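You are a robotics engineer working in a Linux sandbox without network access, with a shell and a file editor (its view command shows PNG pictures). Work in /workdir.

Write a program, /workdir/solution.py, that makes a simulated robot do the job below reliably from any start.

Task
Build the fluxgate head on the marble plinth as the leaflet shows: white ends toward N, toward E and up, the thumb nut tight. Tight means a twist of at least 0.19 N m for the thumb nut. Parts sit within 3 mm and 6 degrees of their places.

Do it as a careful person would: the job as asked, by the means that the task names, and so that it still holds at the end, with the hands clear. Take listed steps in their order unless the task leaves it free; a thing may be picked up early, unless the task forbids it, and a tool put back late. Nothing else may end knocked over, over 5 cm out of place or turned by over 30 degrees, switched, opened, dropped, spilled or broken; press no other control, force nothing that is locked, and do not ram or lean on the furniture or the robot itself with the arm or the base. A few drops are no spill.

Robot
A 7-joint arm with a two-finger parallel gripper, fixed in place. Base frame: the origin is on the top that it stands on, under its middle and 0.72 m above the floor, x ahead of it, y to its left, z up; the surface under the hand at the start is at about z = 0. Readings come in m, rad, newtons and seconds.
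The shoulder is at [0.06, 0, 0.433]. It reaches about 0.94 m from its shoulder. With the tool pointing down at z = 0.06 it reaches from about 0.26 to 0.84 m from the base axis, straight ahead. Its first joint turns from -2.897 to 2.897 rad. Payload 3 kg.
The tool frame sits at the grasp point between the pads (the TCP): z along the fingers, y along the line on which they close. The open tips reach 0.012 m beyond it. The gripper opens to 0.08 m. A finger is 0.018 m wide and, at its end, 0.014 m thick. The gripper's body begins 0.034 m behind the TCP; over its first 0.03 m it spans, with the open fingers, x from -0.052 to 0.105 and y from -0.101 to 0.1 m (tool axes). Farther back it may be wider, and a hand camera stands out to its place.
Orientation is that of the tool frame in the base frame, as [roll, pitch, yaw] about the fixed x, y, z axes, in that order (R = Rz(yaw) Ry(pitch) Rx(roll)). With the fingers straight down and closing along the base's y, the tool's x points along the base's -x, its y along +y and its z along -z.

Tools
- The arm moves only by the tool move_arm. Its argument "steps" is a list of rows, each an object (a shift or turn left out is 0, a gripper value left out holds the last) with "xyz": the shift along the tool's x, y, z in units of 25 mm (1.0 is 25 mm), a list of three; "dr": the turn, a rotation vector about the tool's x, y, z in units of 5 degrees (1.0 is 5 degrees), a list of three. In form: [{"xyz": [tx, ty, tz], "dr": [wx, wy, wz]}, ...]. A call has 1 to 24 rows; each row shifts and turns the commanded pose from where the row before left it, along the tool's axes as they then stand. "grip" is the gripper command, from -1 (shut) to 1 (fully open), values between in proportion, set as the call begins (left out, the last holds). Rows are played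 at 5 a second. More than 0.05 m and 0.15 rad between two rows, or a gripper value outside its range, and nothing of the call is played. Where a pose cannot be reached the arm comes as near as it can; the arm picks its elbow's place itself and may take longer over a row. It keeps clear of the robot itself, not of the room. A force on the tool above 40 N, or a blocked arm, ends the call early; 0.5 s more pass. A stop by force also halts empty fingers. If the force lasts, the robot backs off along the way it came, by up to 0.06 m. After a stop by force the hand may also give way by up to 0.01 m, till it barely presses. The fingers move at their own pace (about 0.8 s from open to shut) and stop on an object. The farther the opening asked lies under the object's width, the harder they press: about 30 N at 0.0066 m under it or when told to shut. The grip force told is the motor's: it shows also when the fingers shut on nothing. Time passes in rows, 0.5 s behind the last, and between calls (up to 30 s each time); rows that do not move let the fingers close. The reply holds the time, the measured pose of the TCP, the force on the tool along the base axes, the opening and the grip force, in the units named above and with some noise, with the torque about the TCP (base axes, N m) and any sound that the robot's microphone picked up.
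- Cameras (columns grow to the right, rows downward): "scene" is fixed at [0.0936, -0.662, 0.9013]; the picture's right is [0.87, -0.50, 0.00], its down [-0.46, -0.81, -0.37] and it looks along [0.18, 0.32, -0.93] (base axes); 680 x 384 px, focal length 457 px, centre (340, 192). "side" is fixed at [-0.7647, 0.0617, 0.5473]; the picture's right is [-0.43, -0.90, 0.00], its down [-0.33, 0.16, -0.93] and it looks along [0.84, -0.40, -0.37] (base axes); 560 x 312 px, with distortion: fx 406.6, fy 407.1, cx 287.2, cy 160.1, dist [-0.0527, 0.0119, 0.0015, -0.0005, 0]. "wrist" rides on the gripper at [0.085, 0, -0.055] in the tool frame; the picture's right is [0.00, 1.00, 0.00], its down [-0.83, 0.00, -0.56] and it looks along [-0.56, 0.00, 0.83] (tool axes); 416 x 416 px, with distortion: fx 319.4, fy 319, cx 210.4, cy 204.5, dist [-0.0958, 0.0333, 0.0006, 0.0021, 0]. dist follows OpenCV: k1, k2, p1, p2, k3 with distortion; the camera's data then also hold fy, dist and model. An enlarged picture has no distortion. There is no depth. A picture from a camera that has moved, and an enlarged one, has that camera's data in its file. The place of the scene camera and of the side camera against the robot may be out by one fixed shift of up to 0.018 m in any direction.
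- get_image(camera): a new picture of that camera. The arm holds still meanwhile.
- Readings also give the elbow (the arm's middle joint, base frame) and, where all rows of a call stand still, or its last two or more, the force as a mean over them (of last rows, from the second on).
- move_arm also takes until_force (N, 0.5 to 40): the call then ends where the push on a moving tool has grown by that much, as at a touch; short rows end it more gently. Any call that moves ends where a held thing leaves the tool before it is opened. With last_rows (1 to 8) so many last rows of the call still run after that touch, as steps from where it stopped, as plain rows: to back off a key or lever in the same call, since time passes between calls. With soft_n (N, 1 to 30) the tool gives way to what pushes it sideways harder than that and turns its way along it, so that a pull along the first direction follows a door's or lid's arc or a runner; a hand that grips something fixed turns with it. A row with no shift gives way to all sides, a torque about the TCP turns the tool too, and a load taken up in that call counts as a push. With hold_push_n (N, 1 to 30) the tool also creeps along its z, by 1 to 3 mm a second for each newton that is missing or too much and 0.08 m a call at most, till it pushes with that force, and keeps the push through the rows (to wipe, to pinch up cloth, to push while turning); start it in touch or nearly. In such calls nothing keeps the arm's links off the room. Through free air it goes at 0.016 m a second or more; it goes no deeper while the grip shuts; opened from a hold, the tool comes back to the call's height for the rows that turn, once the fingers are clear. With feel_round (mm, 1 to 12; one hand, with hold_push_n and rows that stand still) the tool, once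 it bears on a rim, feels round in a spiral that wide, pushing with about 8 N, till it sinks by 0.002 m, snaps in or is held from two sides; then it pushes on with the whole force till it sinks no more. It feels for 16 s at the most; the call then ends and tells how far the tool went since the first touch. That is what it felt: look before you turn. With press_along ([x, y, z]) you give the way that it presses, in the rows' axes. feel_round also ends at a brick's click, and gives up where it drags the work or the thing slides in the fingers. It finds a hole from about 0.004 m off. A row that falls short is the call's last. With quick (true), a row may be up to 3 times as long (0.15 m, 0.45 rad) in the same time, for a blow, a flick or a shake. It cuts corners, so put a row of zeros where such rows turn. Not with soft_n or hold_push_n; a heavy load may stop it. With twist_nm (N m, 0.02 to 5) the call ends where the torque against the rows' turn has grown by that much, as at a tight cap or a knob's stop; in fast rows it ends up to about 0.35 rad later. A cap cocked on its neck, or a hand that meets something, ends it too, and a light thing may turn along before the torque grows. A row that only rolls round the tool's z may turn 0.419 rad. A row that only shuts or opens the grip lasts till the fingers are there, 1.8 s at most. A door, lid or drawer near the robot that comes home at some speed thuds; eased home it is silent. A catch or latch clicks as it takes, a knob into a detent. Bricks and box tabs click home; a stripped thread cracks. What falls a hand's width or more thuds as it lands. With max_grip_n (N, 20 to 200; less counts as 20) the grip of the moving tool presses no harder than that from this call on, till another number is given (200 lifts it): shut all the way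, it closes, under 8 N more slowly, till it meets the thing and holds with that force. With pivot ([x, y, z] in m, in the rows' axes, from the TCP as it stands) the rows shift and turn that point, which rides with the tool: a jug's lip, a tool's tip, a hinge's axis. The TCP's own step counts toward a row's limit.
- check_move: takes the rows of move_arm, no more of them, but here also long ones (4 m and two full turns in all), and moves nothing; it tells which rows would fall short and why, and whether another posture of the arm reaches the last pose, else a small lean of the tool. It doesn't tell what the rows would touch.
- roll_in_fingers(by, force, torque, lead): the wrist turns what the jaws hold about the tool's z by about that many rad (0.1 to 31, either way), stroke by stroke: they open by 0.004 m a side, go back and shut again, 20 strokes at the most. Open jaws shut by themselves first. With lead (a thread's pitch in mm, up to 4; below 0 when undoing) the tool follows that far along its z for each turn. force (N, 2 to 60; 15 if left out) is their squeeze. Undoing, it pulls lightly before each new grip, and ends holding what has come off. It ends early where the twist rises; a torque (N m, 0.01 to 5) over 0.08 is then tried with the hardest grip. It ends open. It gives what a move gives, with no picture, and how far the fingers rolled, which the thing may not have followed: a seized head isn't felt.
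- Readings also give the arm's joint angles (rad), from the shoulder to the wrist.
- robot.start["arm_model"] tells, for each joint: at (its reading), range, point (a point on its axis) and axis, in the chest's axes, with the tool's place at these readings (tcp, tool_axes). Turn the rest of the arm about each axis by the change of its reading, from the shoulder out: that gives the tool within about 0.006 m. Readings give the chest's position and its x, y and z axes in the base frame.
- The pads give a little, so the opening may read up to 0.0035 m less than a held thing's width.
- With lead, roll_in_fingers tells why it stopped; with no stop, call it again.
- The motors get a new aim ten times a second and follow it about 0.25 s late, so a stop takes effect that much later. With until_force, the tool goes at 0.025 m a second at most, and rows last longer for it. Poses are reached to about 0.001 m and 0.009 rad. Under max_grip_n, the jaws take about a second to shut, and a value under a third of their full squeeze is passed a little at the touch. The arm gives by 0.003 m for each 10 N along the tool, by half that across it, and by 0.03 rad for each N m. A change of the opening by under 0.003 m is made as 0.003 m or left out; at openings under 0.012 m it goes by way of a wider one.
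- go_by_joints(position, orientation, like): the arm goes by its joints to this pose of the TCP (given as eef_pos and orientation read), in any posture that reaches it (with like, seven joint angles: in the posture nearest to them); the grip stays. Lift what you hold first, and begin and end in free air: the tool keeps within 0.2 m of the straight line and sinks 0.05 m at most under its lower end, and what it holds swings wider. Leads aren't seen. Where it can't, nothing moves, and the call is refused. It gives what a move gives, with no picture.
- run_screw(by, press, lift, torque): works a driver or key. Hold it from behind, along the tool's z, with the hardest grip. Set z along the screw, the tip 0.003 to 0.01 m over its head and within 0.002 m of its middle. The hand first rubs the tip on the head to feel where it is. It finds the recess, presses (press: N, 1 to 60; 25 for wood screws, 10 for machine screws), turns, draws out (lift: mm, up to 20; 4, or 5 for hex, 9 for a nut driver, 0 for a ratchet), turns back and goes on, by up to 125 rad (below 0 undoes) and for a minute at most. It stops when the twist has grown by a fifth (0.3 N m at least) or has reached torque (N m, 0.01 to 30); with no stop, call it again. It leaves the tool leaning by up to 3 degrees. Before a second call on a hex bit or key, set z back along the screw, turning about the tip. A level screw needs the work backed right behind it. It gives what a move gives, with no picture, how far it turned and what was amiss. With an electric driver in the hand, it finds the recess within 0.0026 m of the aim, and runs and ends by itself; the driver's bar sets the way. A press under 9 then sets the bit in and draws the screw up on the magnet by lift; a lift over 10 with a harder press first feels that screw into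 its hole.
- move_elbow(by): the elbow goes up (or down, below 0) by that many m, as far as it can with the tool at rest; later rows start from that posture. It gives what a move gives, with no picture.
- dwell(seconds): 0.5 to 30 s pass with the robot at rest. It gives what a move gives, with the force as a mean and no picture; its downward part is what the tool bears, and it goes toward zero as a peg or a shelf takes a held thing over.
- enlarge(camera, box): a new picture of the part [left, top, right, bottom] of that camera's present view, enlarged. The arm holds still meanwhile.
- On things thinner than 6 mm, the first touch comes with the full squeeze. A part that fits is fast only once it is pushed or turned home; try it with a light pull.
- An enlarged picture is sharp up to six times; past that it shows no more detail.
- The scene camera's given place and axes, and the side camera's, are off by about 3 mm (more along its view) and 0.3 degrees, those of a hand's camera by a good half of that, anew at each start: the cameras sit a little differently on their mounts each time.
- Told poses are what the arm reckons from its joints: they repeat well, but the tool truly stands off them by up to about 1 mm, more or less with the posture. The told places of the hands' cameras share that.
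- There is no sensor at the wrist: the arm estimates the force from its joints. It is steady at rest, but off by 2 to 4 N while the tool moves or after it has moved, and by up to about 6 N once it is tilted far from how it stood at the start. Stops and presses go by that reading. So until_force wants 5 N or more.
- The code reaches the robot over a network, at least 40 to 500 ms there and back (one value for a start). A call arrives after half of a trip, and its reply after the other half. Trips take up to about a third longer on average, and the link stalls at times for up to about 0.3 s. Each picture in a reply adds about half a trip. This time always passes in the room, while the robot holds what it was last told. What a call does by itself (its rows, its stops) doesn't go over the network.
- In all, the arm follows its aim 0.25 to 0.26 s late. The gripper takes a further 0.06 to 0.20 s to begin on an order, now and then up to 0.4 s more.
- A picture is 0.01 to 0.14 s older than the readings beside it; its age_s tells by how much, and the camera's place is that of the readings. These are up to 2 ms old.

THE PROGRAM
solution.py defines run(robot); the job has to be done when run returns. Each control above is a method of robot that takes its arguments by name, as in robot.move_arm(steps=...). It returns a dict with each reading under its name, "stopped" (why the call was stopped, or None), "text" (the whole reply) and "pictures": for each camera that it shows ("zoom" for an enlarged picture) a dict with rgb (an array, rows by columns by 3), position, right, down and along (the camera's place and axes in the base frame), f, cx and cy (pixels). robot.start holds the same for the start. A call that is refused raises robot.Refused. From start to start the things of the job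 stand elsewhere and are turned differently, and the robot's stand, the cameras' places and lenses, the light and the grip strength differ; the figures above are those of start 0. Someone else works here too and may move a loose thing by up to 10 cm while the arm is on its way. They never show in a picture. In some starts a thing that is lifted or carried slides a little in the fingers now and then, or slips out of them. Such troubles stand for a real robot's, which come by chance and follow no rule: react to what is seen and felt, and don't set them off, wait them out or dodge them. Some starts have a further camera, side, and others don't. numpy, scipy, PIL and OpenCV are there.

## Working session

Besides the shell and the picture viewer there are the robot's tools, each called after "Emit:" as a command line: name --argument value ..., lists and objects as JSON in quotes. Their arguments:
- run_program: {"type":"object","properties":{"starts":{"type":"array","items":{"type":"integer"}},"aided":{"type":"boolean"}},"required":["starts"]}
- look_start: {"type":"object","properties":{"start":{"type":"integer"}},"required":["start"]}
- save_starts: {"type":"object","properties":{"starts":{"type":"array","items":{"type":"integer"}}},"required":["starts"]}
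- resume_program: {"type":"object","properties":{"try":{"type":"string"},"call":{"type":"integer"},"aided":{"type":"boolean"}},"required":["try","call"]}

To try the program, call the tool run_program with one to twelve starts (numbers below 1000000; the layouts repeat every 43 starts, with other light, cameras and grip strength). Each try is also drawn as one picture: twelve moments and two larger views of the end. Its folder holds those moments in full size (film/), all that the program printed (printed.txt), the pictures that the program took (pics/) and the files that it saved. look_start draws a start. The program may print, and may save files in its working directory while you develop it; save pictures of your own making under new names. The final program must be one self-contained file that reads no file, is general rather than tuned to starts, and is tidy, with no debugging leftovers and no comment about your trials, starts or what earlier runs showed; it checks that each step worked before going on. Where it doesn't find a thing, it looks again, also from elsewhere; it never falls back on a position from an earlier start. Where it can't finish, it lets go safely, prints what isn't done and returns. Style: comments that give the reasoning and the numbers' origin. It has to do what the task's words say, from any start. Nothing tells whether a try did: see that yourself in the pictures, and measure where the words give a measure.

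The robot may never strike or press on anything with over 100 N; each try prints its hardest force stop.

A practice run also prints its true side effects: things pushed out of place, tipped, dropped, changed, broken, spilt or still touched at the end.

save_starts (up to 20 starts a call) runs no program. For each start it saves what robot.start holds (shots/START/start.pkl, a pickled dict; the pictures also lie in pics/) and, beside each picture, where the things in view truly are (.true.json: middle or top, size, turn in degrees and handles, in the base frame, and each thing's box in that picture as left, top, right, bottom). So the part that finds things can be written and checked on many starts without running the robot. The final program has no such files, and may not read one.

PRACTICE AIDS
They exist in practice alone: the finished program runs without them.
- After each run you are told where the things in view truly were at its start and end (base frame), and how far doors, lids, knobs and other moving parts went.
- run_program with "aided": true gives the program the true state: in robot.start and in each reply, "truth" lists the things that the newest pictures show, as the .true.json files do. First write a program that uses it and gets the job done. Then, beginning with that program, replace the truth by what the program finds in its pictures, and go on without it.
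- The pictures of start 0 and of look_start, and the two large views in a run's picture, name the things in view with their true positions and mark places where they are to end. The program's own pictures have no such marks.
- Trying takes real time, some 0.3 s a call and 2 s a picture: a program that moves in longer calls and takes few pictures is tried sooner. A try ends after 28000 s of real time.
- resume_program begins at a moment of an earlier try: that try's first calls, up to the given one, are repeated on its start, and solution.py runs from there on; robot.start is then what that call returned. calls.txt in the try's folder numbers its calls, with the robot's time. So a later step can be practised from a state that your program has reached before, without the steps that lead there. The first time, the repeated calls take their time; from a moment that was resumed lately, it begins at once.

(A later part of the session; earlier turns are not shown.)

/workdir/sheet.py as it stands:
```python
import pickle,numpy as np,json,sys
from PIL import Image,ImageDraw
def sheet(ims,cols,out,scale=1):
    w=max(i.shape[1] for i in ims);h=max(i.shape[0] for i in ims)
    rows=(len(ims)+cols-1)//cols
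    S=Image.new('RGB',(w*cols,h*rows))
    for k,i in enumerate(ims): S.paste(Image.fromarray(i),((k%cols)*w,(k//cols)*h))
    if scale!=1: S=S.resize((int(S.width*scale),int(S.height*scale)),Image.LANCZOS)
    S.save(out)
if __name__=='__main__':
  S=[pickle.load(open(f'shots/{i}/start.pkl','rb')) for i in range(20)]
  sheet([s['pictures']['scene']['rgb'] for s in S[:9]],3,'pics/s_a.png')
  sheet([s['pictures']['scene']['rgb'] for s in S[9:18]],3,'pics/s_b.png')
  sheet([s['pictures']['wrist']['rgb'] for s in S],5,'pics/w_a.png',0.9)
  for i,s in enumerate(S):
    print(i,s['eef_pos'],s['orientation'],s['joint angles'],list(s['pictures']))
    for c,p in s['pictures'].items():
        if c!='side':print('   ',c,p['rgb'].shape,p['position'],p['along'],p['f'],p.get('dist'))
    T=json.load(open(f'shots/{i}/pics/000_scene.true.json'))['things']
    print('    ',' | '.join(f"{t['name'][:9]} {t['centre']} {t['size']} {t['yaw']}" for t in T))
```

```bash
cd /workdir; cat /tmp/plan.txt | cut -c1-200; grep -n "" runs/019_start12/trace.txt | sed -n '36,75p' | cut -c1-170
```

```text
 0 | red ok c0.0 p0 r0 x0 o28 1s | gre ok c0.0 p0 r0 x-0 o28 0s | blu ok c0.0 p0 r0 x0 o30 1s | cla ok c0.0 p0 r0 x0 o40 0s | thu RE c0.8 p12 r0 x-0 o40 2s
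 1 | red ok c1.7 p0 r0 x-0 o36 0s | gre ok c1.7 p0 r0 x0 o36 0s | blu ok c0.0 p0 r0 x-0 o30 1s | cla ok c0.0 p0 r0 x-0 o40 2s | thu ok c0.0 p0 r0 x0 o40 2s
 2 | red ok c4.9 p-24 r0 x0 o48 3s | gre ok c0.0 p0 r0 x0 o28 0s | blu ok c0.0 p0 r0 x0 o30 1s | cla ok c0.0 p0 r0 x0 o40 0s | thu RE c0.8 p-12 r0 x0 o40 1s
 3 | red ok c0.0 p0 r0 x-0 o28 0s | gre ok c0.0 p0 r0 x0 o28 1s | blu ok c0.0 p0 r0 x0 o30 1s | cla ok c8.6 p35 r0 x44 o68 34s | thu ok c0.0 p0 r0 x-0 o40 2s
 4 | red RE c2.5 p-12 r0 x-0 o36 9s | gre ok c0.8 p-12 r0 x0 o28 1s | blu ok c0.0 p0 r0 x0 o30 4s | cla ok c0.0 p0 r0 x-0 o40 1s | thu ok c0.0 p0 r0 x0 o40 6s
 5 | red ok c0.0 p0 r0 x-0 o28 0s | gre ok c0.0 p0 r0 x0 o28 0s | blu ok c0.0 p0 r0 x-0 o30 1s | cla ok c2.3 p35 r0 x-0 o40 1s | thu ok c0.0 p0 r0 x-0 o40 2s
 6 | red ok c0.8 p12 r0 x0 o28 3s | gre ok c0.8 p12 r0 x-0 o28 3s | blu ok c0.0 p0 r0 x0 o30 2s | cla ok c0.0 p0 r0 x-0 o40 1s | thu ok c0.0 p0 r0 x-0 o40 2s
 7 | red ok c0.8 p-12 r0 x-0 o28 1s | gre ok c0.0 p0 r0 x0 o28 0s | blu ok c0.0 p0 r0 x-0 o30 1s | cla ok c0.0 p0 r0 x-0 o40 1s | thu RE c0.8 p12 r0 x-0 o40 2s
 8 | red ok c0.0 p0 r0 x-0 o28 0s | gre ok c0.8 p12 r0 x0 o28 1s | blu ok c0.0 p0 r0 x-0 o30 1s | cla ok c0.0 p0 r0 x-0 o40 0s | thu ok c0.0 p0 r0 x-0 o40 2s
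 9 | red NONE 5s | gre ok c0.0 p0 r0 x-0 o28 1s | blu ok c0.0 p0 r0 x0 o30 1s | cla ok c0.0 p0 r0 x0 o40 1s | thu RE c0.8 p12 r0 x-0 o40 2s
10 | red NONE 7s | gre ok c0.8 p0 r0 x12 o28 1s | blu ok c0.0 p0 r0 x0 o30 1s | cla ok c0.0 p0 r0 x0 o40 0s | thu ok c0.0 p0 r0 x-0 o40 3s
11 | red ok c0.0 p0 r0 x-0 o28 0s | gre ok c0.8 p12 r0 x-0 o28 1s | blu ok c0.0 p0 r0 x-0 o30 1s | cla ok c0.8 p-12 r0 x-0 o40 1s | thu ok c0.0 p0 r0 x-0 o40 2s
12 | red ok c0.0 p0 r0 x-0 o28 0s | gre ok c0.0 p0 r0 x0 o28 1s | blu ok c0.0 p0 r0 x-0 o30 1s | cla ok c0.0 p0 r0 x-0 o40 0s | thu RE c0.8 p-12 r0 x-0 o40 4s
13 | red ok c7.4 p-24 r0 x-12 o73 4s | gre ok c0.0 p0 r0 x-0 o28 0s | blu ok c0.0 p0 r0 x0 o30 1s | cla ok c0.0 p0 r0 x-0 o40 1s | thu ok c0.0 p0 r0 x0 o40 2s
14 | red ok c0.0 p0 r0 x0 o28 0s | gre ok c0.8 p12 r0 x-0 o28 1s | blu ok c0.0 p0 r0 x-0 o30 1s | cla ok c0.0 p0 r0 x-0 o40 0s | thu ok c0.0 p0 r0 x-0 o40 2s
15 | red ok c1.7 p0 r0 x-0 o36 0s | gre ok c2.5 p12 r0 x-0 o36 1s | blu ok c0.0 p0 r0 x0 o30 1s | cla ok c0.0 p0 r0 x0 o40 0s | thu ok c0.0 p0 r0 x0 o40 2s
16 | red ok c0.0 p0 r0 x-0 o28 0s | gre ok c0.8 p12 r0 x0 o28 1s | blu ok c0.0 p0 r0 x0 o30 1s | cla ok c0.0 p0 r0 x-0 o40 0s | thu ok c0.0 p0 r0 x-0 o40 2s
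17 | red ok c0.8 p12 r0 x0 o28 2s | gre ok c2.0 p0 r8 x-0 o20 1s | blu ok c0.0 p0 r0 x0 o30 1s | cla ok c0.0 p0 r0 x-0 o40 0s | thu ok c0.0 p0 r0 x-0 o40 4s
18 | red ok c0.0 p0 r0 x0 o28 0s | gre ok c0.0 p0 r0 x0 o28 0s | blu ok c0.0 p0 r0 x0 o30 1s | cla ok c0.0 p0 r0 x-0 o40 0s | thu ok c0.0 p0 r0 x0 o40 4s
19 | red ok c0.0 p0 r0 x-0 o28 0s | gre ok c0.0 p0 r0 x-0 o28 0s | blu ok c0.0 p0 r0 x0 o30 1s | cla ok c0.0 p0 r0 x0 o40 0s | thu ok c0.0 p0 r0 x-0 o40 2s
36:swing dq 0.00 q [0.9, 0.5, 0.0, 2.3, 0.0, 0.3, 0.7] t=58.3 [376.0, 406.1, 111.3] yaw -167.4 tilt 1.1 F=[-2.0, 0.8, 1.3] w=0.0133 
37:   fit#9 red sensor share 0.77 [376.4, 405.9, 104.9] yaw 12.8 tilt 0.2 d [-0.2, -0.2, -0.4]
38:   fit#10 red sensor share 0.87 [376.6, 406.0, 105.1] yaw 12.8 tilt 0.8 d [-3.4, -0.9, 2.8]
39:sight_load held [-0.42, -0.07, 6.24] x [-0.999, 0.004, -0.034] z [0.034, 0.005, -0.999]
40:   fit#11 plinth share 0.21 [378.5, 406.6, -0.2] yaw -74.8 tilt 0.0 d [2.3, 0.7, -0.2]
41:   fit#12 plinth share 0.23 [403.9, 324.2, -0.5] yaw 13.2 tilt 0.0 d [1.3, 3.4, -0.5]
42:!! seat: the plinth is not where it was
43:Once more: the plinth is not where it was.
44:play err [0.4, -0.0, 0.1] t=63.8 [376.4, 405.9, 111.6] yaw -167.4 tilt 1.7 F=[-1.5, 0.2, 1.9] w=0.0133 
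45:   fit#13 red sensor share 0.80 [376.6, 406.0, 105.1] yaw 12.7 tilt 0.8 d [-0.1, 0.0, -0.2]
46:sight_load held [-0.38, -0.01, 6.46] x [-1.0, 0.003, -0.017] z [0.017, 0.008, -1.0]
47:   fit#14 plinth share 0.21 [378.4, 407.4, -0.4] yaw -74.5 tilt 0.0 d [2.2, 1.4, -0.4]
48:   fit#15 plinth share 0.29 [404.0, 324.2, -0.6] yaw 13.1 tilt 0.0 d [0.6, 3.7, -0.6]
49:!! seat: the plinth is not where it was
50:Once more: the plinth is not where it was.
51:play err [-1.0, -0.3, -0.2] t=69.1 [375.0, 405.6, 111.5] yaw -167.4 tilt 1.5 F=[-1.9, -0.4, 1.9] w=0.0133 
52:   fit#16 red sensor share 0.81 [375.3, 405.7, 105.2] yaw 12.7 tilt 0.3 d [-0.0, 0.1, 0.2]
53:sight_load held [-0.36, 0.07, 6.28] x [-1.0, 0.003, -0.018] z [0.018, 0.008, -1.0]
54:   fit#17 plinth share 0.21 [377.9, 408.2, 0.0] yaw -75.1 tilt 0.0 d [1.7, 2.2, 0.0]
55:   fit#18 plinth share 0.36 [403.9, 324.2, -0.5] yaw 13.1 tilt 0.0 d [0.9, 3.9, -0.5]
56:!! seat: the plinth is not where it was
57:Once more: the plinth is not where it was.
58:play err [-0.3, 0.6, -0.3] t=74.5 [375.7, 406.4, 111.2] yaw -167.4 tilt 1.0 F=[-2.5, -0.6, 0.3] w=0.0133 
59:   fit#19 red sensor share 0.82 [376.1, 406.3, 105.1] yaw 12.7 tilt 0.3 d [0.1, -0.2, 0.0]
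60:sight_load held [-0.41, -0.17, 6.23] x [-1.0, 0.003, -0.017] z [0.017, 0.008, -1.0]
61:   fit#20 plinth share 0.18 [378.2, 406.7, 0.1] yaw -75.0 tilt 0.0 d [2.0, 0.7, 0.1]
62:   fit#21 plinth share 0.86 [432.8, 377.9, -0.2] yaw -77.8 tilt 0.0 d [1.9, 5.4, -0.2]
63:!! seat: the red sensor has slid in the fingers, or the plinth has been moved
64:Once more: the red sensor has slid in the fingers, or the plinth has been moved.
65:play err [0.0, -0.5, 0.1] t=80.2 [375.8, 405.9, 160.1] yaw -167.4 tilt 1.1 F=[-0.6, -0.5, -0.3] w=0.0133 
66:swing dq 0.01 q [0.8, 0.4, -0.0, 2.3, 0.0, 0.4, 0.5] t=81.4 [431.9, 378.6, 159.8] yaw -168.1 tilt 1.3 F=[-1.6, -0.7, 0.5] w=0.0133 
67:swing dq 0.00 q [0.8, 0.6, 0.0, 2.2, 0.1, 0.3, 0.5] t=82.6 [432.8, 378.1, 111.0] yaw -168.0 tilt 1.1 F=[-0.6, -0.2, 2.0] w=0.0133 
68:   fit#22 red sensor share 0.80 [433.1, 378.2, 104.8] yaw 12.2 tilt 0.2 d [0.1, 0.3, -0.2]
69:sight_load held [-0.53, 0.07, 6.39] x [-1.0, 0.003, -0.019] z [0.019, 0.006, -1.0]
70:   fit#23 plinth share 0.80 [432.3, 377.9, -0.2] yaw -77.7 tilt 0.0 d [-0.4, 0.0, -0.2]
71:play err [0.1, 0.2, 0.4] t=86.5 [432.1, 377.9, 75.8] yaw -168.0 tilt 1.2 F=[-1.0, -0.3, 0.5] w=0.0133 
72:   fit#24 red sensor share 0.83 [432.0, 377.6, 69.0] yaw 12.1 tilt 0.2 d [-0.3, -0.4, 0.0]
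73:sight_load held [-0.2, -0.22, 6.36] x [-1.0, 0.002, -0.017] z [0.017, 0.005, -1.0]
74:   fit#25 plinth share 0.74 [431.9, 377.9, -0.3] yaw -77.7 tilt 0.0 d [-0.5, 0.0, -0.3]
75:play err [-0.4, 0.3, 0.2] t=90.2 [431.3, 378.4, 71.4] yaw -167.5 tilt 0.8 F=[-1.6, -1.4, 1.9] w=0.0133 
```

```bash
cd /workdir && grep -n -B4 "is_home === blue" runs/019_start12/trace.txt | grep "fit#\|is_home" | cut -c1-150 | head -12; echo; grep -n "" runs/019_start3/trace.txt | sed -n '/choose clamp/,+32p' | head -40 | cut -c1-170
```

```text
161-   fit#46 plinth share 0.89 [432.7, 378.1, -0.1] yaw -77.7 tilt 0.0 d [0.1, 0.4, -0.1]
162-   fit#47 blue sensor share 0.94 [473.5, 353.3, 41.7] yaw -77.2 tilt 0.6 d [0.3, 1.2, -2.2]
163:is_home === blue sensor False real 321s
198-   fit#55 plinth share 0.91 [432.6, 377.8, -0.2] yaw -77.8 tilt 0.0 d [-0.0, 0.1, -0.2]
199-   fit#56 blue sensor share 0.95 [472.9, 352.2, 41.5] yaw -78.2 tilt 0.5 d [-0.1, 0.5, -2.3]
200:is_home === blue sensor False real 433s
233-   fit#64 plinth share 0.88 [432.7, 377.7, -0.1] yaw -77.8 tilt 0.0 d [-0.2, -0.0, -0.1]
234-   fit#65 blue sensor share 0.92 [473.7, 352.2, 41.5] yaw -77.5 tilt 0.5 d [0.5, 0.5, -2.4]
235:is_home === blue sensor False real 505s
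268-   fit#73 plinth share 0.86 [432.8, 377.9, -0.2] yaw -77.8 tilt 0.0 d [0.2, 0.3, -0.2]
269-   fit#74 blue sensor share 0.92 [473.3, 352.5, 41.6] yaw -77.4 tilt 0.6 d [0.1, 0.7, -2.2]
270:is_home === blue sensor False real 576s

134:choose clamp strap cost 8.6 direct True [882.0, 117.3, 29.8] yaw -31.7 tilt 35.0 x 44 o 0.068
135:swing dq 0.01 q [0.2, 1.0, -0.0, 1.3, -0.9, 0.5, -1.6] t=206.5 [844.8, 140.2, 160.4] yaw -31.7 tilt 35.1 F=[0.4, -2.3, -0.4] w=0.0207 
136:swing dq 0.01 q [0.2, 1.2, -0.0, 1.2, -1.0, 0.5, -1.6] t=207.8 [845.3, 140.2, 92.0] yaw -31.8 tilt 35.1 F=[-1.8, -0.9, -0.9] w=0.0207 
137:candidates clamp strap 1.00@[894, 76, 14] 0.95@[897, 73, 0] 0.62@[891, 103, 0]
138:   fit#35 clamp strap share 0.83 [895.3, 76.3, 14.1] yaw 108.0 tilt 0.0 d [-0.5, 0.7, 0.1]
139:choose clamp strap cost 8.6 direct True [881.7, 118.1, 29.9] yaw -32.0 tilt 35.0 x 44 o 0.068
140:can_follow True
141:open_to 0.068 f=0.0 t=241.1 [845.0, 140.2, 91.6] yaw -31.8 tilt 35.0 F=[-1.3, -0.5, -0.9] w=0.0677 
142:play err [0.3, -0.3, 0.1] t=242.3 [869.3, 125.7, 51.3] yaw -31.8 tilt 35.0 F=[-0.6, -1.2, -0.9] w=0.0677 
143:candidates clamp strap 0.97@[895, 75, 14] 0.84@[897, 65, 0] 0.79@[885, 128, 14]
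144:   fit#36 clamp strap share 0.95 [895.3, 76.1, 14.3] yaw 108.1 tilt 0.0 d [-0.0, -0.2, 0.2]
145:play err [0.4, -0.3, -0.3] t=245.6 [871.3, 124.3, 47.6] yaw -32.0 tilt 34.8 F=[-0.9, -1.6, -1.3] w=0.0677 
146:play err [-0.5, -0.6, 0.4] t=248.1 [881.1, 117.3, 30.3] yaw -31.8 tilt 35.1 F=[-1.7, -1.3, -0.8] w=0.0677 
147:open_to 0.000 f=29.5 t=250.3 [881.7, 118.6, 31.0] yaw -31.7 tilt 35.0 F=[-2.4, -1.8, 0.0] w=0.0289 
148:play err [-0.8, -0.5, -1.0] t=252.8 [854.1, 134.1, 94.0] yaw -32.2 tilt 35.0 F=[-2.0, -1.2, -0.6] w=0.0289 
149:   fit#37 clamp strap share 0.09 [891.9, 109.1, 78.1] yaw 147.0 tilt 1.6 d [0.3, -1.5, 0.8]
150:   fit#38 clamp strap share 0.26 [899.5, 105.9, 65.1] yaw 147.7 tilt 19.5 d [-3.9, 2.6, -2.8]
151:!! sight_load: the clamp strap is not seen in the fingers
152:Once more: the clamp strap is not seen in the fingers.
153:play err [0.1, 0.5, -0.1] t=258.0 [854.2, 134.6, 159.9] yaw -32.2 tilt 35.0 F=[-1.7, -1.6, -1.0] w=0.0289 
154:swing dq 0.01 q [0.0, 0.7, -0.0, 1.7, -0.3, 1.3, -0.3] t=260.8 [624.9, -35.8, 180.9] yaw -152.6 tilt 34.9 F=[-1.6, -0.5, 0.6] w=0.0289 
155:   fit#39 clamp strap share 0.17 [585.4, -56.2, 164.4] yaw 28.0 tilt 1.1 d [-0.3, -0.2, 0.1]
156:   fit#40 clamp strap share 0.21 [584.3, -56.5, 152.1] yaw 26.9 tilt 7.4 d [-2.8, -1.3, 0.6]
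157:!! sight_load: the clamp strap is not seen in the fingers
158:Once more: the clamp strap is not seen in the fingers.
159:play err [-0.0, -0.5, 0.1] t=266.0 [625.1, -35.9, 181.1] yaw -153.0 tilt 34.8 F=[-0.8, -0.6, -0.1] w=0.0289 
160:   fit#41 clamp strap share 0.21 [584.4, -55.3, 166.6] yaw 26.4 tilt 1.6 d [-1.3, 0.4, 2.5]
161:   fit#42 clamp strap share 0.15 [561.9, -64.7, 177.0] yaw 25.1 tilt 8.8 d [-2.7, 1.8, 4.4]
162:!! sight_load: the clamp strap is not seen in the fingers
163:Once more: the clamp strap is not seen in the fingers.
164:play err [0.3, 0.6, -0.2] t=271.1 [625.4, -34.8, 180.8] yaw -153.4 tilt 35.3 F=[0.3, 0.3, 0.7] w=0.0289 
165:   fit#43 clamp strap share 0.14 [584.2, -54.9, 166.2] yaw 26.4 tilt 2.3 d [-1.5, 0.1, 2.2]
166:   fit#44 clamp strap share 0.15 [589.7, -52.7, 166.0] yaw 27.1 tilt 4.8 d [-0.2, 0.2, 2.8]
```

```bash
cd /workdir && python dev/ov.py 019_start12 47 12:0 && cp pics/v.png pics/a.png && python dev/ov.py 019_start3 36 37 39:0 && python - <<'EOF'
import cv2,numpy as np
a=cv2.imread('/workdir/pics/a.png'); b=cv2.imread('/workdir/pics/v.png')
cv2.imwrite('/workdir/pics/v.png',np.vstack([a,b]))
EOF
```

```text
(no output)
```

View /workdir/pics/v.png

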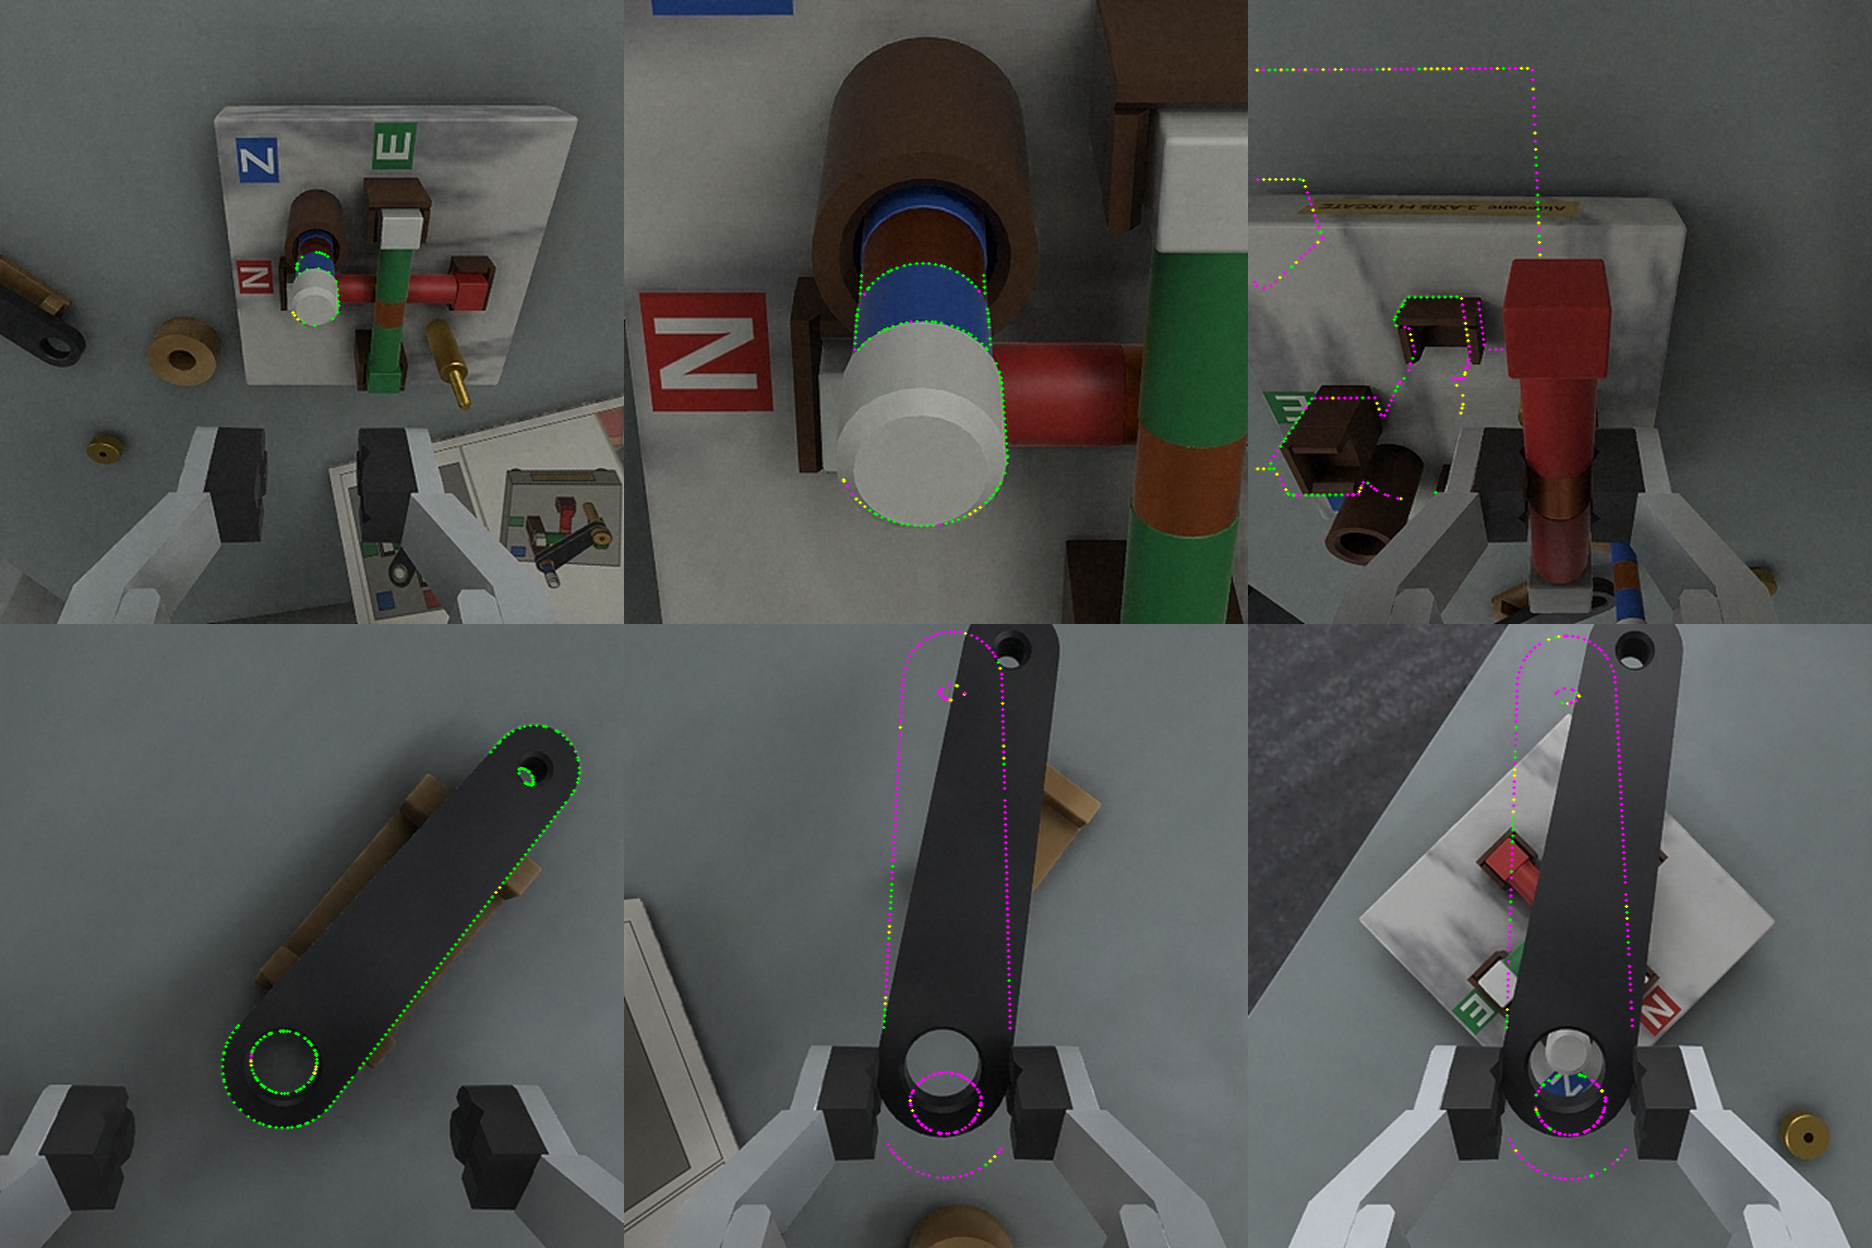

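View /workdir/runs/019_start7/film.png

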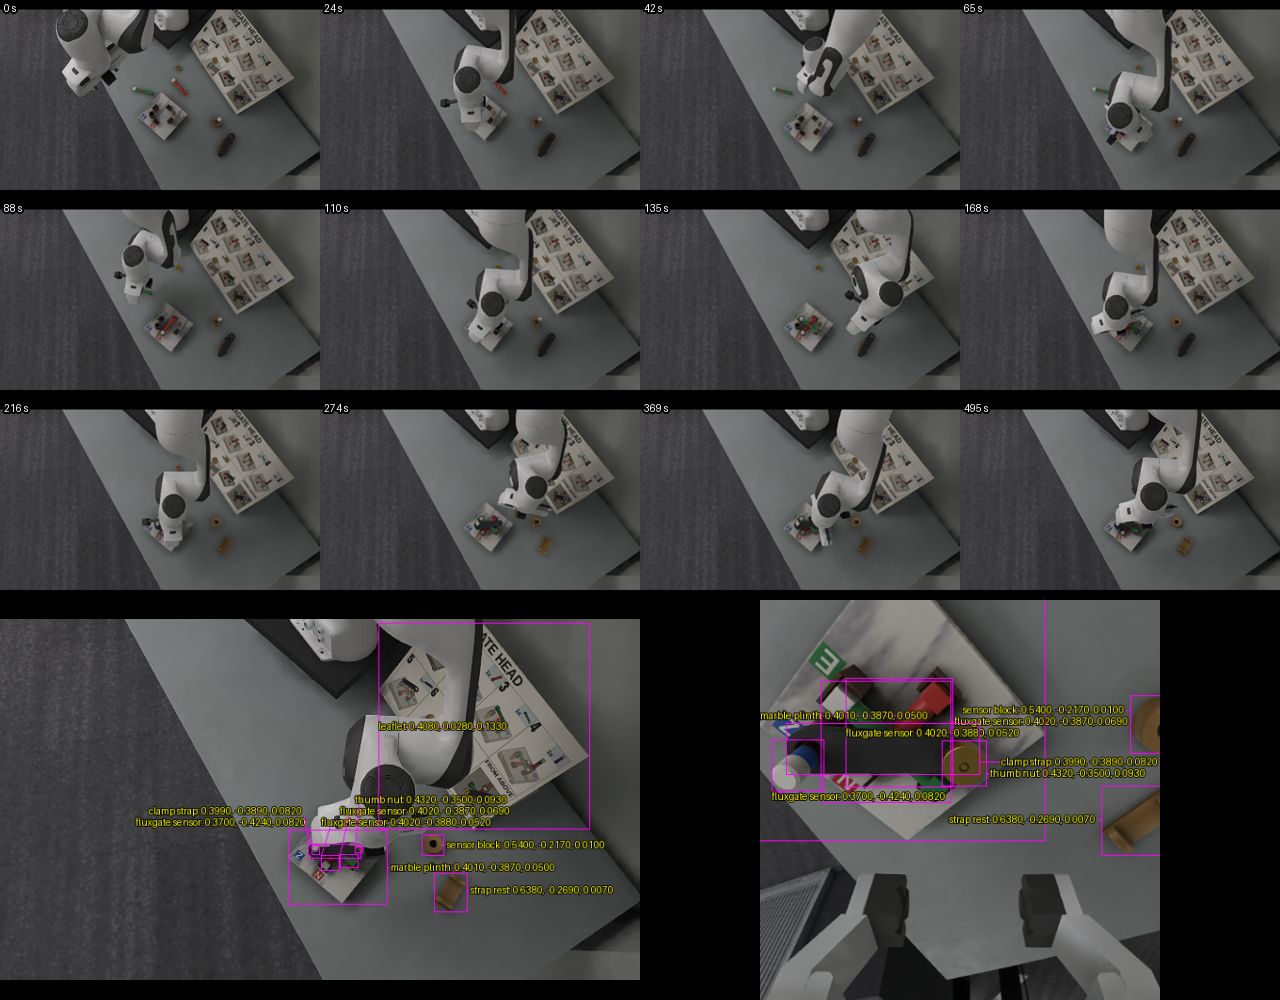

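```bash
cd /workdir && ls runs/019_start7/film runs/019_start7/pics | tr '\n' ' ' | cut -c1-900; echo; grep -n "" runs/019_start7/trace.txt | sed -n '14,48p' | cut -c1-160; echo; grep -n "" runs/019_start13/trace.txt | sed -n '/choose green/,+22p' | head -24 | cut -c1-160
```

```text
runs/019_start7/film: 00_0s.png 01_24s.png 02_42s.png 03_65s.png 04_88s.png 05_110s.png 06_135s.png 07_168s.png 08_216s.png 09_274s.png 10_369s.png 11_495s.png  runs/019_start7/pics: 000_scene.json 000_scene.png 000_side.json 000_side.png 000_wrist.json 000_wrist.png 002_scene.json 002_scene.png 007_zoom.json 007_zoom.png 011_zoom.json 011_zoom.png 015_zoom.json 015_zoom.png 022_zoom.json 022_zoom.png 028_zoom.json 028_zoom.png 035_zoom.json 035_zoom.png 043_zoom.json 043_zoom.png 044_zoom.json 044_zoom.png 051_zoom.json 051_zoom.png 052_zoom.json 052_zoom.png 056_zoom.json 056_zoom.png 057_zoom.json 057_zoom.png 064_zoom.json 064_zoom.png 066_zoom.json 066_zoom.png 072_zoom.json 072_zoom.png 078_zoom.json 078_zoom.png 086_zoom.json 086_zoom.png 092_zoom.json 092_zoom.png 093_zoom.json 093_zoom.png 096_zoom.json 096_zoom.png 097_zoom.json 097_zoom.png 104_zoom.json 104_zoom.png 105_zoom.

14:candidates clamp strap 0.94@[639, -272, 14] 0.91@[640, -268, 0] 0.84@[698, 82, 14]
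15:candidates thumb nut 1.00@[231, -144, 0] 0.69@[619, -294, 0]
16:survey ===   real 44s
17:choose red sensor cost 0.8 direct True [300.2, -214.2, 15.1] yaw 174.4 tilt 12.0 x 0 o 0.028
18:swing dq 0.01 q [-0.6, 0.2, -0.0, 2.8, 1.5, 0.1, -1.9] t=32.5 [309.0, -240.5, 160.3] yaw 174.7 tilt 11.9 F=[1.3, 0.8, -0.6] w=0.08 
19:swing dq 0.02 q [-0.6, 0.4, -0.0, 2.6, 2.3, 0.1, -2.8] t=34.6 [285.7, -213.7, 88.6] yaw 174.4 tilt 12.0 F=[1.7, 1.0, 0.4] w=0.08 
20:candidates red sensor 1.00@[301, -212, 8] 0.62@[336, -215, 8]
21:   fit#7 red sensor share 0.91 [300.0, -211.6, 7.7] yaw 174.4 tilt 0.0 d [-0.2, 2.6, -0.3]
22:choose red sensor cost 0.8 direct True [300.0, -211.6, 14.8] yaw 174.4 tilt 12.0 x -0 o 0.028
23:can_follow True
24:open_to 0.028 f=0.1 t=39.5 [285.6, -213.7, 88.6] yaw 174.4 tilt 12.0 F=[1.9, 1.0, 0.4] w=0.0281 
25:play err [-0.1, -0.3, -0.3] t=40.7 [294.5, -211.4, 39.9] yaw 174.4 tilt 12.0 F=[1.2, 1.6, 0.1] w=0.0281 
26:candidates red sensor 1.00@[301, -211, 8] 0.66@[335, -215, 8]
27:   fit#8 red sensor share 0.80 [300.0, -211.4, 7.4] yaw 174.4 tilt 0.0 d [0.0, 0.2, -0.3]
28:play err [-0.7, 0.2, -0.2] t=43.4 [294.8, -210.7, 36.1] yaw 174.4 tilt 12.0 F=[0.9, 2.5, 1.0] w=0.0281 
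29:play err [0.8, -0.3, -0.0] t=46.0 [300.8, -211.7, 14.8] yaw 174.4 tilt 12.0 F=[0.4, 0.8, 0.8] w=0.0281 
30:open_to 0.000 f=32.3 t=47.9 [300.7, -211.5, 14.9] yaw 174.5 tilt 12.4 F=[0.8, 0.7, 0.7] w=0.013 
31:play err [0.9, -0.7, 0.9] t=50.3 [289.8, -211.3, 89.5] yaw 174.5 tilt 11.7 F=[2.9, 0.5, -0.3] w=0.013 
32:   fit#9 red sensor share 0.86 [289.4, -211.4, 81.8] yaw 174.6 tilt 0.4 d [0.4, -0.1, -0.7]
33:sight_load held [1.91, -0.06, 7.68] x [0.981, -0.003, -0.194] z [-0.194, -0.004, -0.981]
34:pick === red sensor  real 81s
35:play err [-0.4, 0.8, -0.8] t=53.8 [312.3, -235.8, 159.2] yaw 174.5 tilt 11.6 F=[1.4, 2.2, -1.2] w=0.013 
36:swing dq 0.02 q [-0.9, 0.4, 0.0, 2.4, 0.2, 0.6, -2.7] t=57.3 [348.7, -371.2, 159.9] yaw -86.9 tilt 11.1 F=[0.1, 1.1, -2.4] w=0.013 
37:swing dq 0.00 q [-0.9, 0.5, 0.0, 2.3, 0.2, 0.5, -2.8] t=58.5 [348.9, -371.6, 112.5] yaw -87.0 tilt 11.1 F=[-0.3, 1.4, -0.9] w=0.013 
38:   fit#10 red sensor share 0.79 [349.2, -371.4, 104.4] yaw -87.1 tilt 0.3 d [-0.0, 0.5, -0.5]
39:   fit#11 red sensor share 0.79 [349.2, -371.0, 104.1] yaw -87.2 tilt 0.2 d [0.3, -5.6, 1.0]
40:sight_load held [1.5, -0.03, 8.31] x [0.981, 0.001, -0.192] z [-0.192, -0.001, -0.981]
41:   fit#12 plinth share 0.09 [348.3, -374.3, -0.0] yaw -176.8 tilt 0.0 d [-0.8, -2.8, -0.0]
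42:   fit#13 plinth share 0.84 [401.4, -388.8, -0.5] yaw -175.3 tilt 0.0 d [-0.8, 0.8, -0.5]
43:!! seat: the red sensor has slid in the fingers, or the plinth has been moved
44:Once more: the red sensor has slid in the fingers, or the plinth has been moved.
45:play err [0.0, 0.2, 0.7] t=63.8 [349.0, -371.3, 160.7] yaw -87.0 tilt 11.2 F=[1.0, 0.7, -1.4] w=0.013 
46:swing dq 0.01 q [-0.9, 0.5, 0.0, 2.2, 0.2, 0.6, -2.7] t=65.1 [401.4, -389.4, 159.9] yaw -85.2 tilt 11.3 F=[0.7, 1.0, -1.0] w=0.013 
47:swing dq 0.02 q [-0.9, 0.6, 0.0, 2.2, 0.2, 0.6, -2.7] t=66.2 [401.0, -389.2, 113.0] yaw -85.2 tilt 11.2 F=[-0.3, 2.0, -1.3] w=0.013 
48:   fit#14 red sensor share 0.83 [400.7, -387.6, 104.2] yaw -85.2 tilt 1.1 d [-0.2, 1.2, -0.2]

63:choose green sensor cost 0.0 direct True [43.0, -332.2, 13.5] yaw 82.5 tilt 0.0 x -0 o 0.028
64:play err [-0.3, 0.6, 0.2] t=96.7 [225.3, -443.3, 160.2] yaw -1.6 tilt 1.2 F=[1.4, -0.5, 0.5] w=0.019 
65:swing dq 0.02 q [-1.6, 0.1, -0.0, 2.9, 0.0, 0.1, 0.1] t=99.9 [42.7, -332.1, 160.7] yaw 82.8 tilt 0.1 F=[1.3, 0.4, 0.2] w=0.019 
66:swing dq 0.04 q [-1.6, 0.4, 0.0, 2.8, 0.0, -0.1, 0.0] t=101.5 [42.9, -332.4, 88.1] yaw 82.7 tilt 0.0 F=[1.9, 0.0, 0.0] w=0.019 
67:candidates green sensor 1.00@[41, -334, 8]
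68:   fit#19 green sensor share 0.77 [40.2, -332.9, 7.7] yaw -97.6 tilt 0.0 d [-2.8, -0.7, -0.3]
69:   fit#20 green sensor share 0.77 [40.2, -332.9, 7.7] yaw -97.5 tilt 0.0 d [-0.5, 0.8, -0.3]
70:choose green sensor cost 0.0 direct True [40.2, -332.9, 13.2] yaw 82.4 tilt 0.0 x 0 o 0.028
71:can_follow True
72:open_to 0.028 f=0.0 t=105.7 [43.0, -332.4, 88.3] yaw 82.7 tilt 0.0 F=[2.0, 0.0, -0.1] w=0.0279 
73:play err [0.4, 0.0, -0.0] t=106.9 [40.6, -332.9, 39.2] yaw 82.2 tilt 0.0 F=[1.9, 0.5, -0.7] w=0.0279 
74:candidates green sensor 
75:   fit#21 green sensor share 0.09 [40.1, -335.2, 7.7] yaw -94.0 tilt 0.0 d [-0.2, -2.3, 0.0]
76:candidates green sensor 0.80@[-8, -275, 8]
77:   fit#22 green sensor share 0.13 [36.4, -335.7, 7.7] yaw -97.8 tilt 0.0 d [-3.9, -2.8, 0.0]
78:   fit#23 green sensor share 0.38 [-8.4, -273.5, 7.9] yaw -104.2 tilt 0.0 d [-0.1, 1.5, -0.1]
79:play err [-0.7, 0.5, 0.2] t=110.4 [39.5, -332.4, 88.4] yaw 82.2 tilt 0.1 F=[1.2, 1.3, -0.8] w=0.0279 
80:!! pick: the green sensor has moved
81:Once more: the green sensor has moved.
82:play err [0.3, -0.3, 0.6] t=113.4 [39.8, -332.8, 160.6] yaw 82.2 tilt 0.1 F=[0.9, -0.7, 0.1] w=0.0279 
83:swing dq 0.07 q [-2.5, -0.2, -0.1, 2.6, -0.0, 0.8, 0.0] t=117.2 [-303.4, -211.0, 339.9] yaw 30.3 tilt 0.1 F=[2.3, -1.3, 1.0] w=0.0279 
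84:candidates green sensor 0.99@[-10, -273, 8]
85:choose green sensor cost 0.0 direct True [-9.9, -272.7, 13.5] yaw 80.0 tilt 0.0 x 0 o 0.028
92:choose green sensor cost 0.0 direct True [-13.5, -273.2, 13.2] yaw 82.3 tilt 0.0 x 0 o 0.028
```

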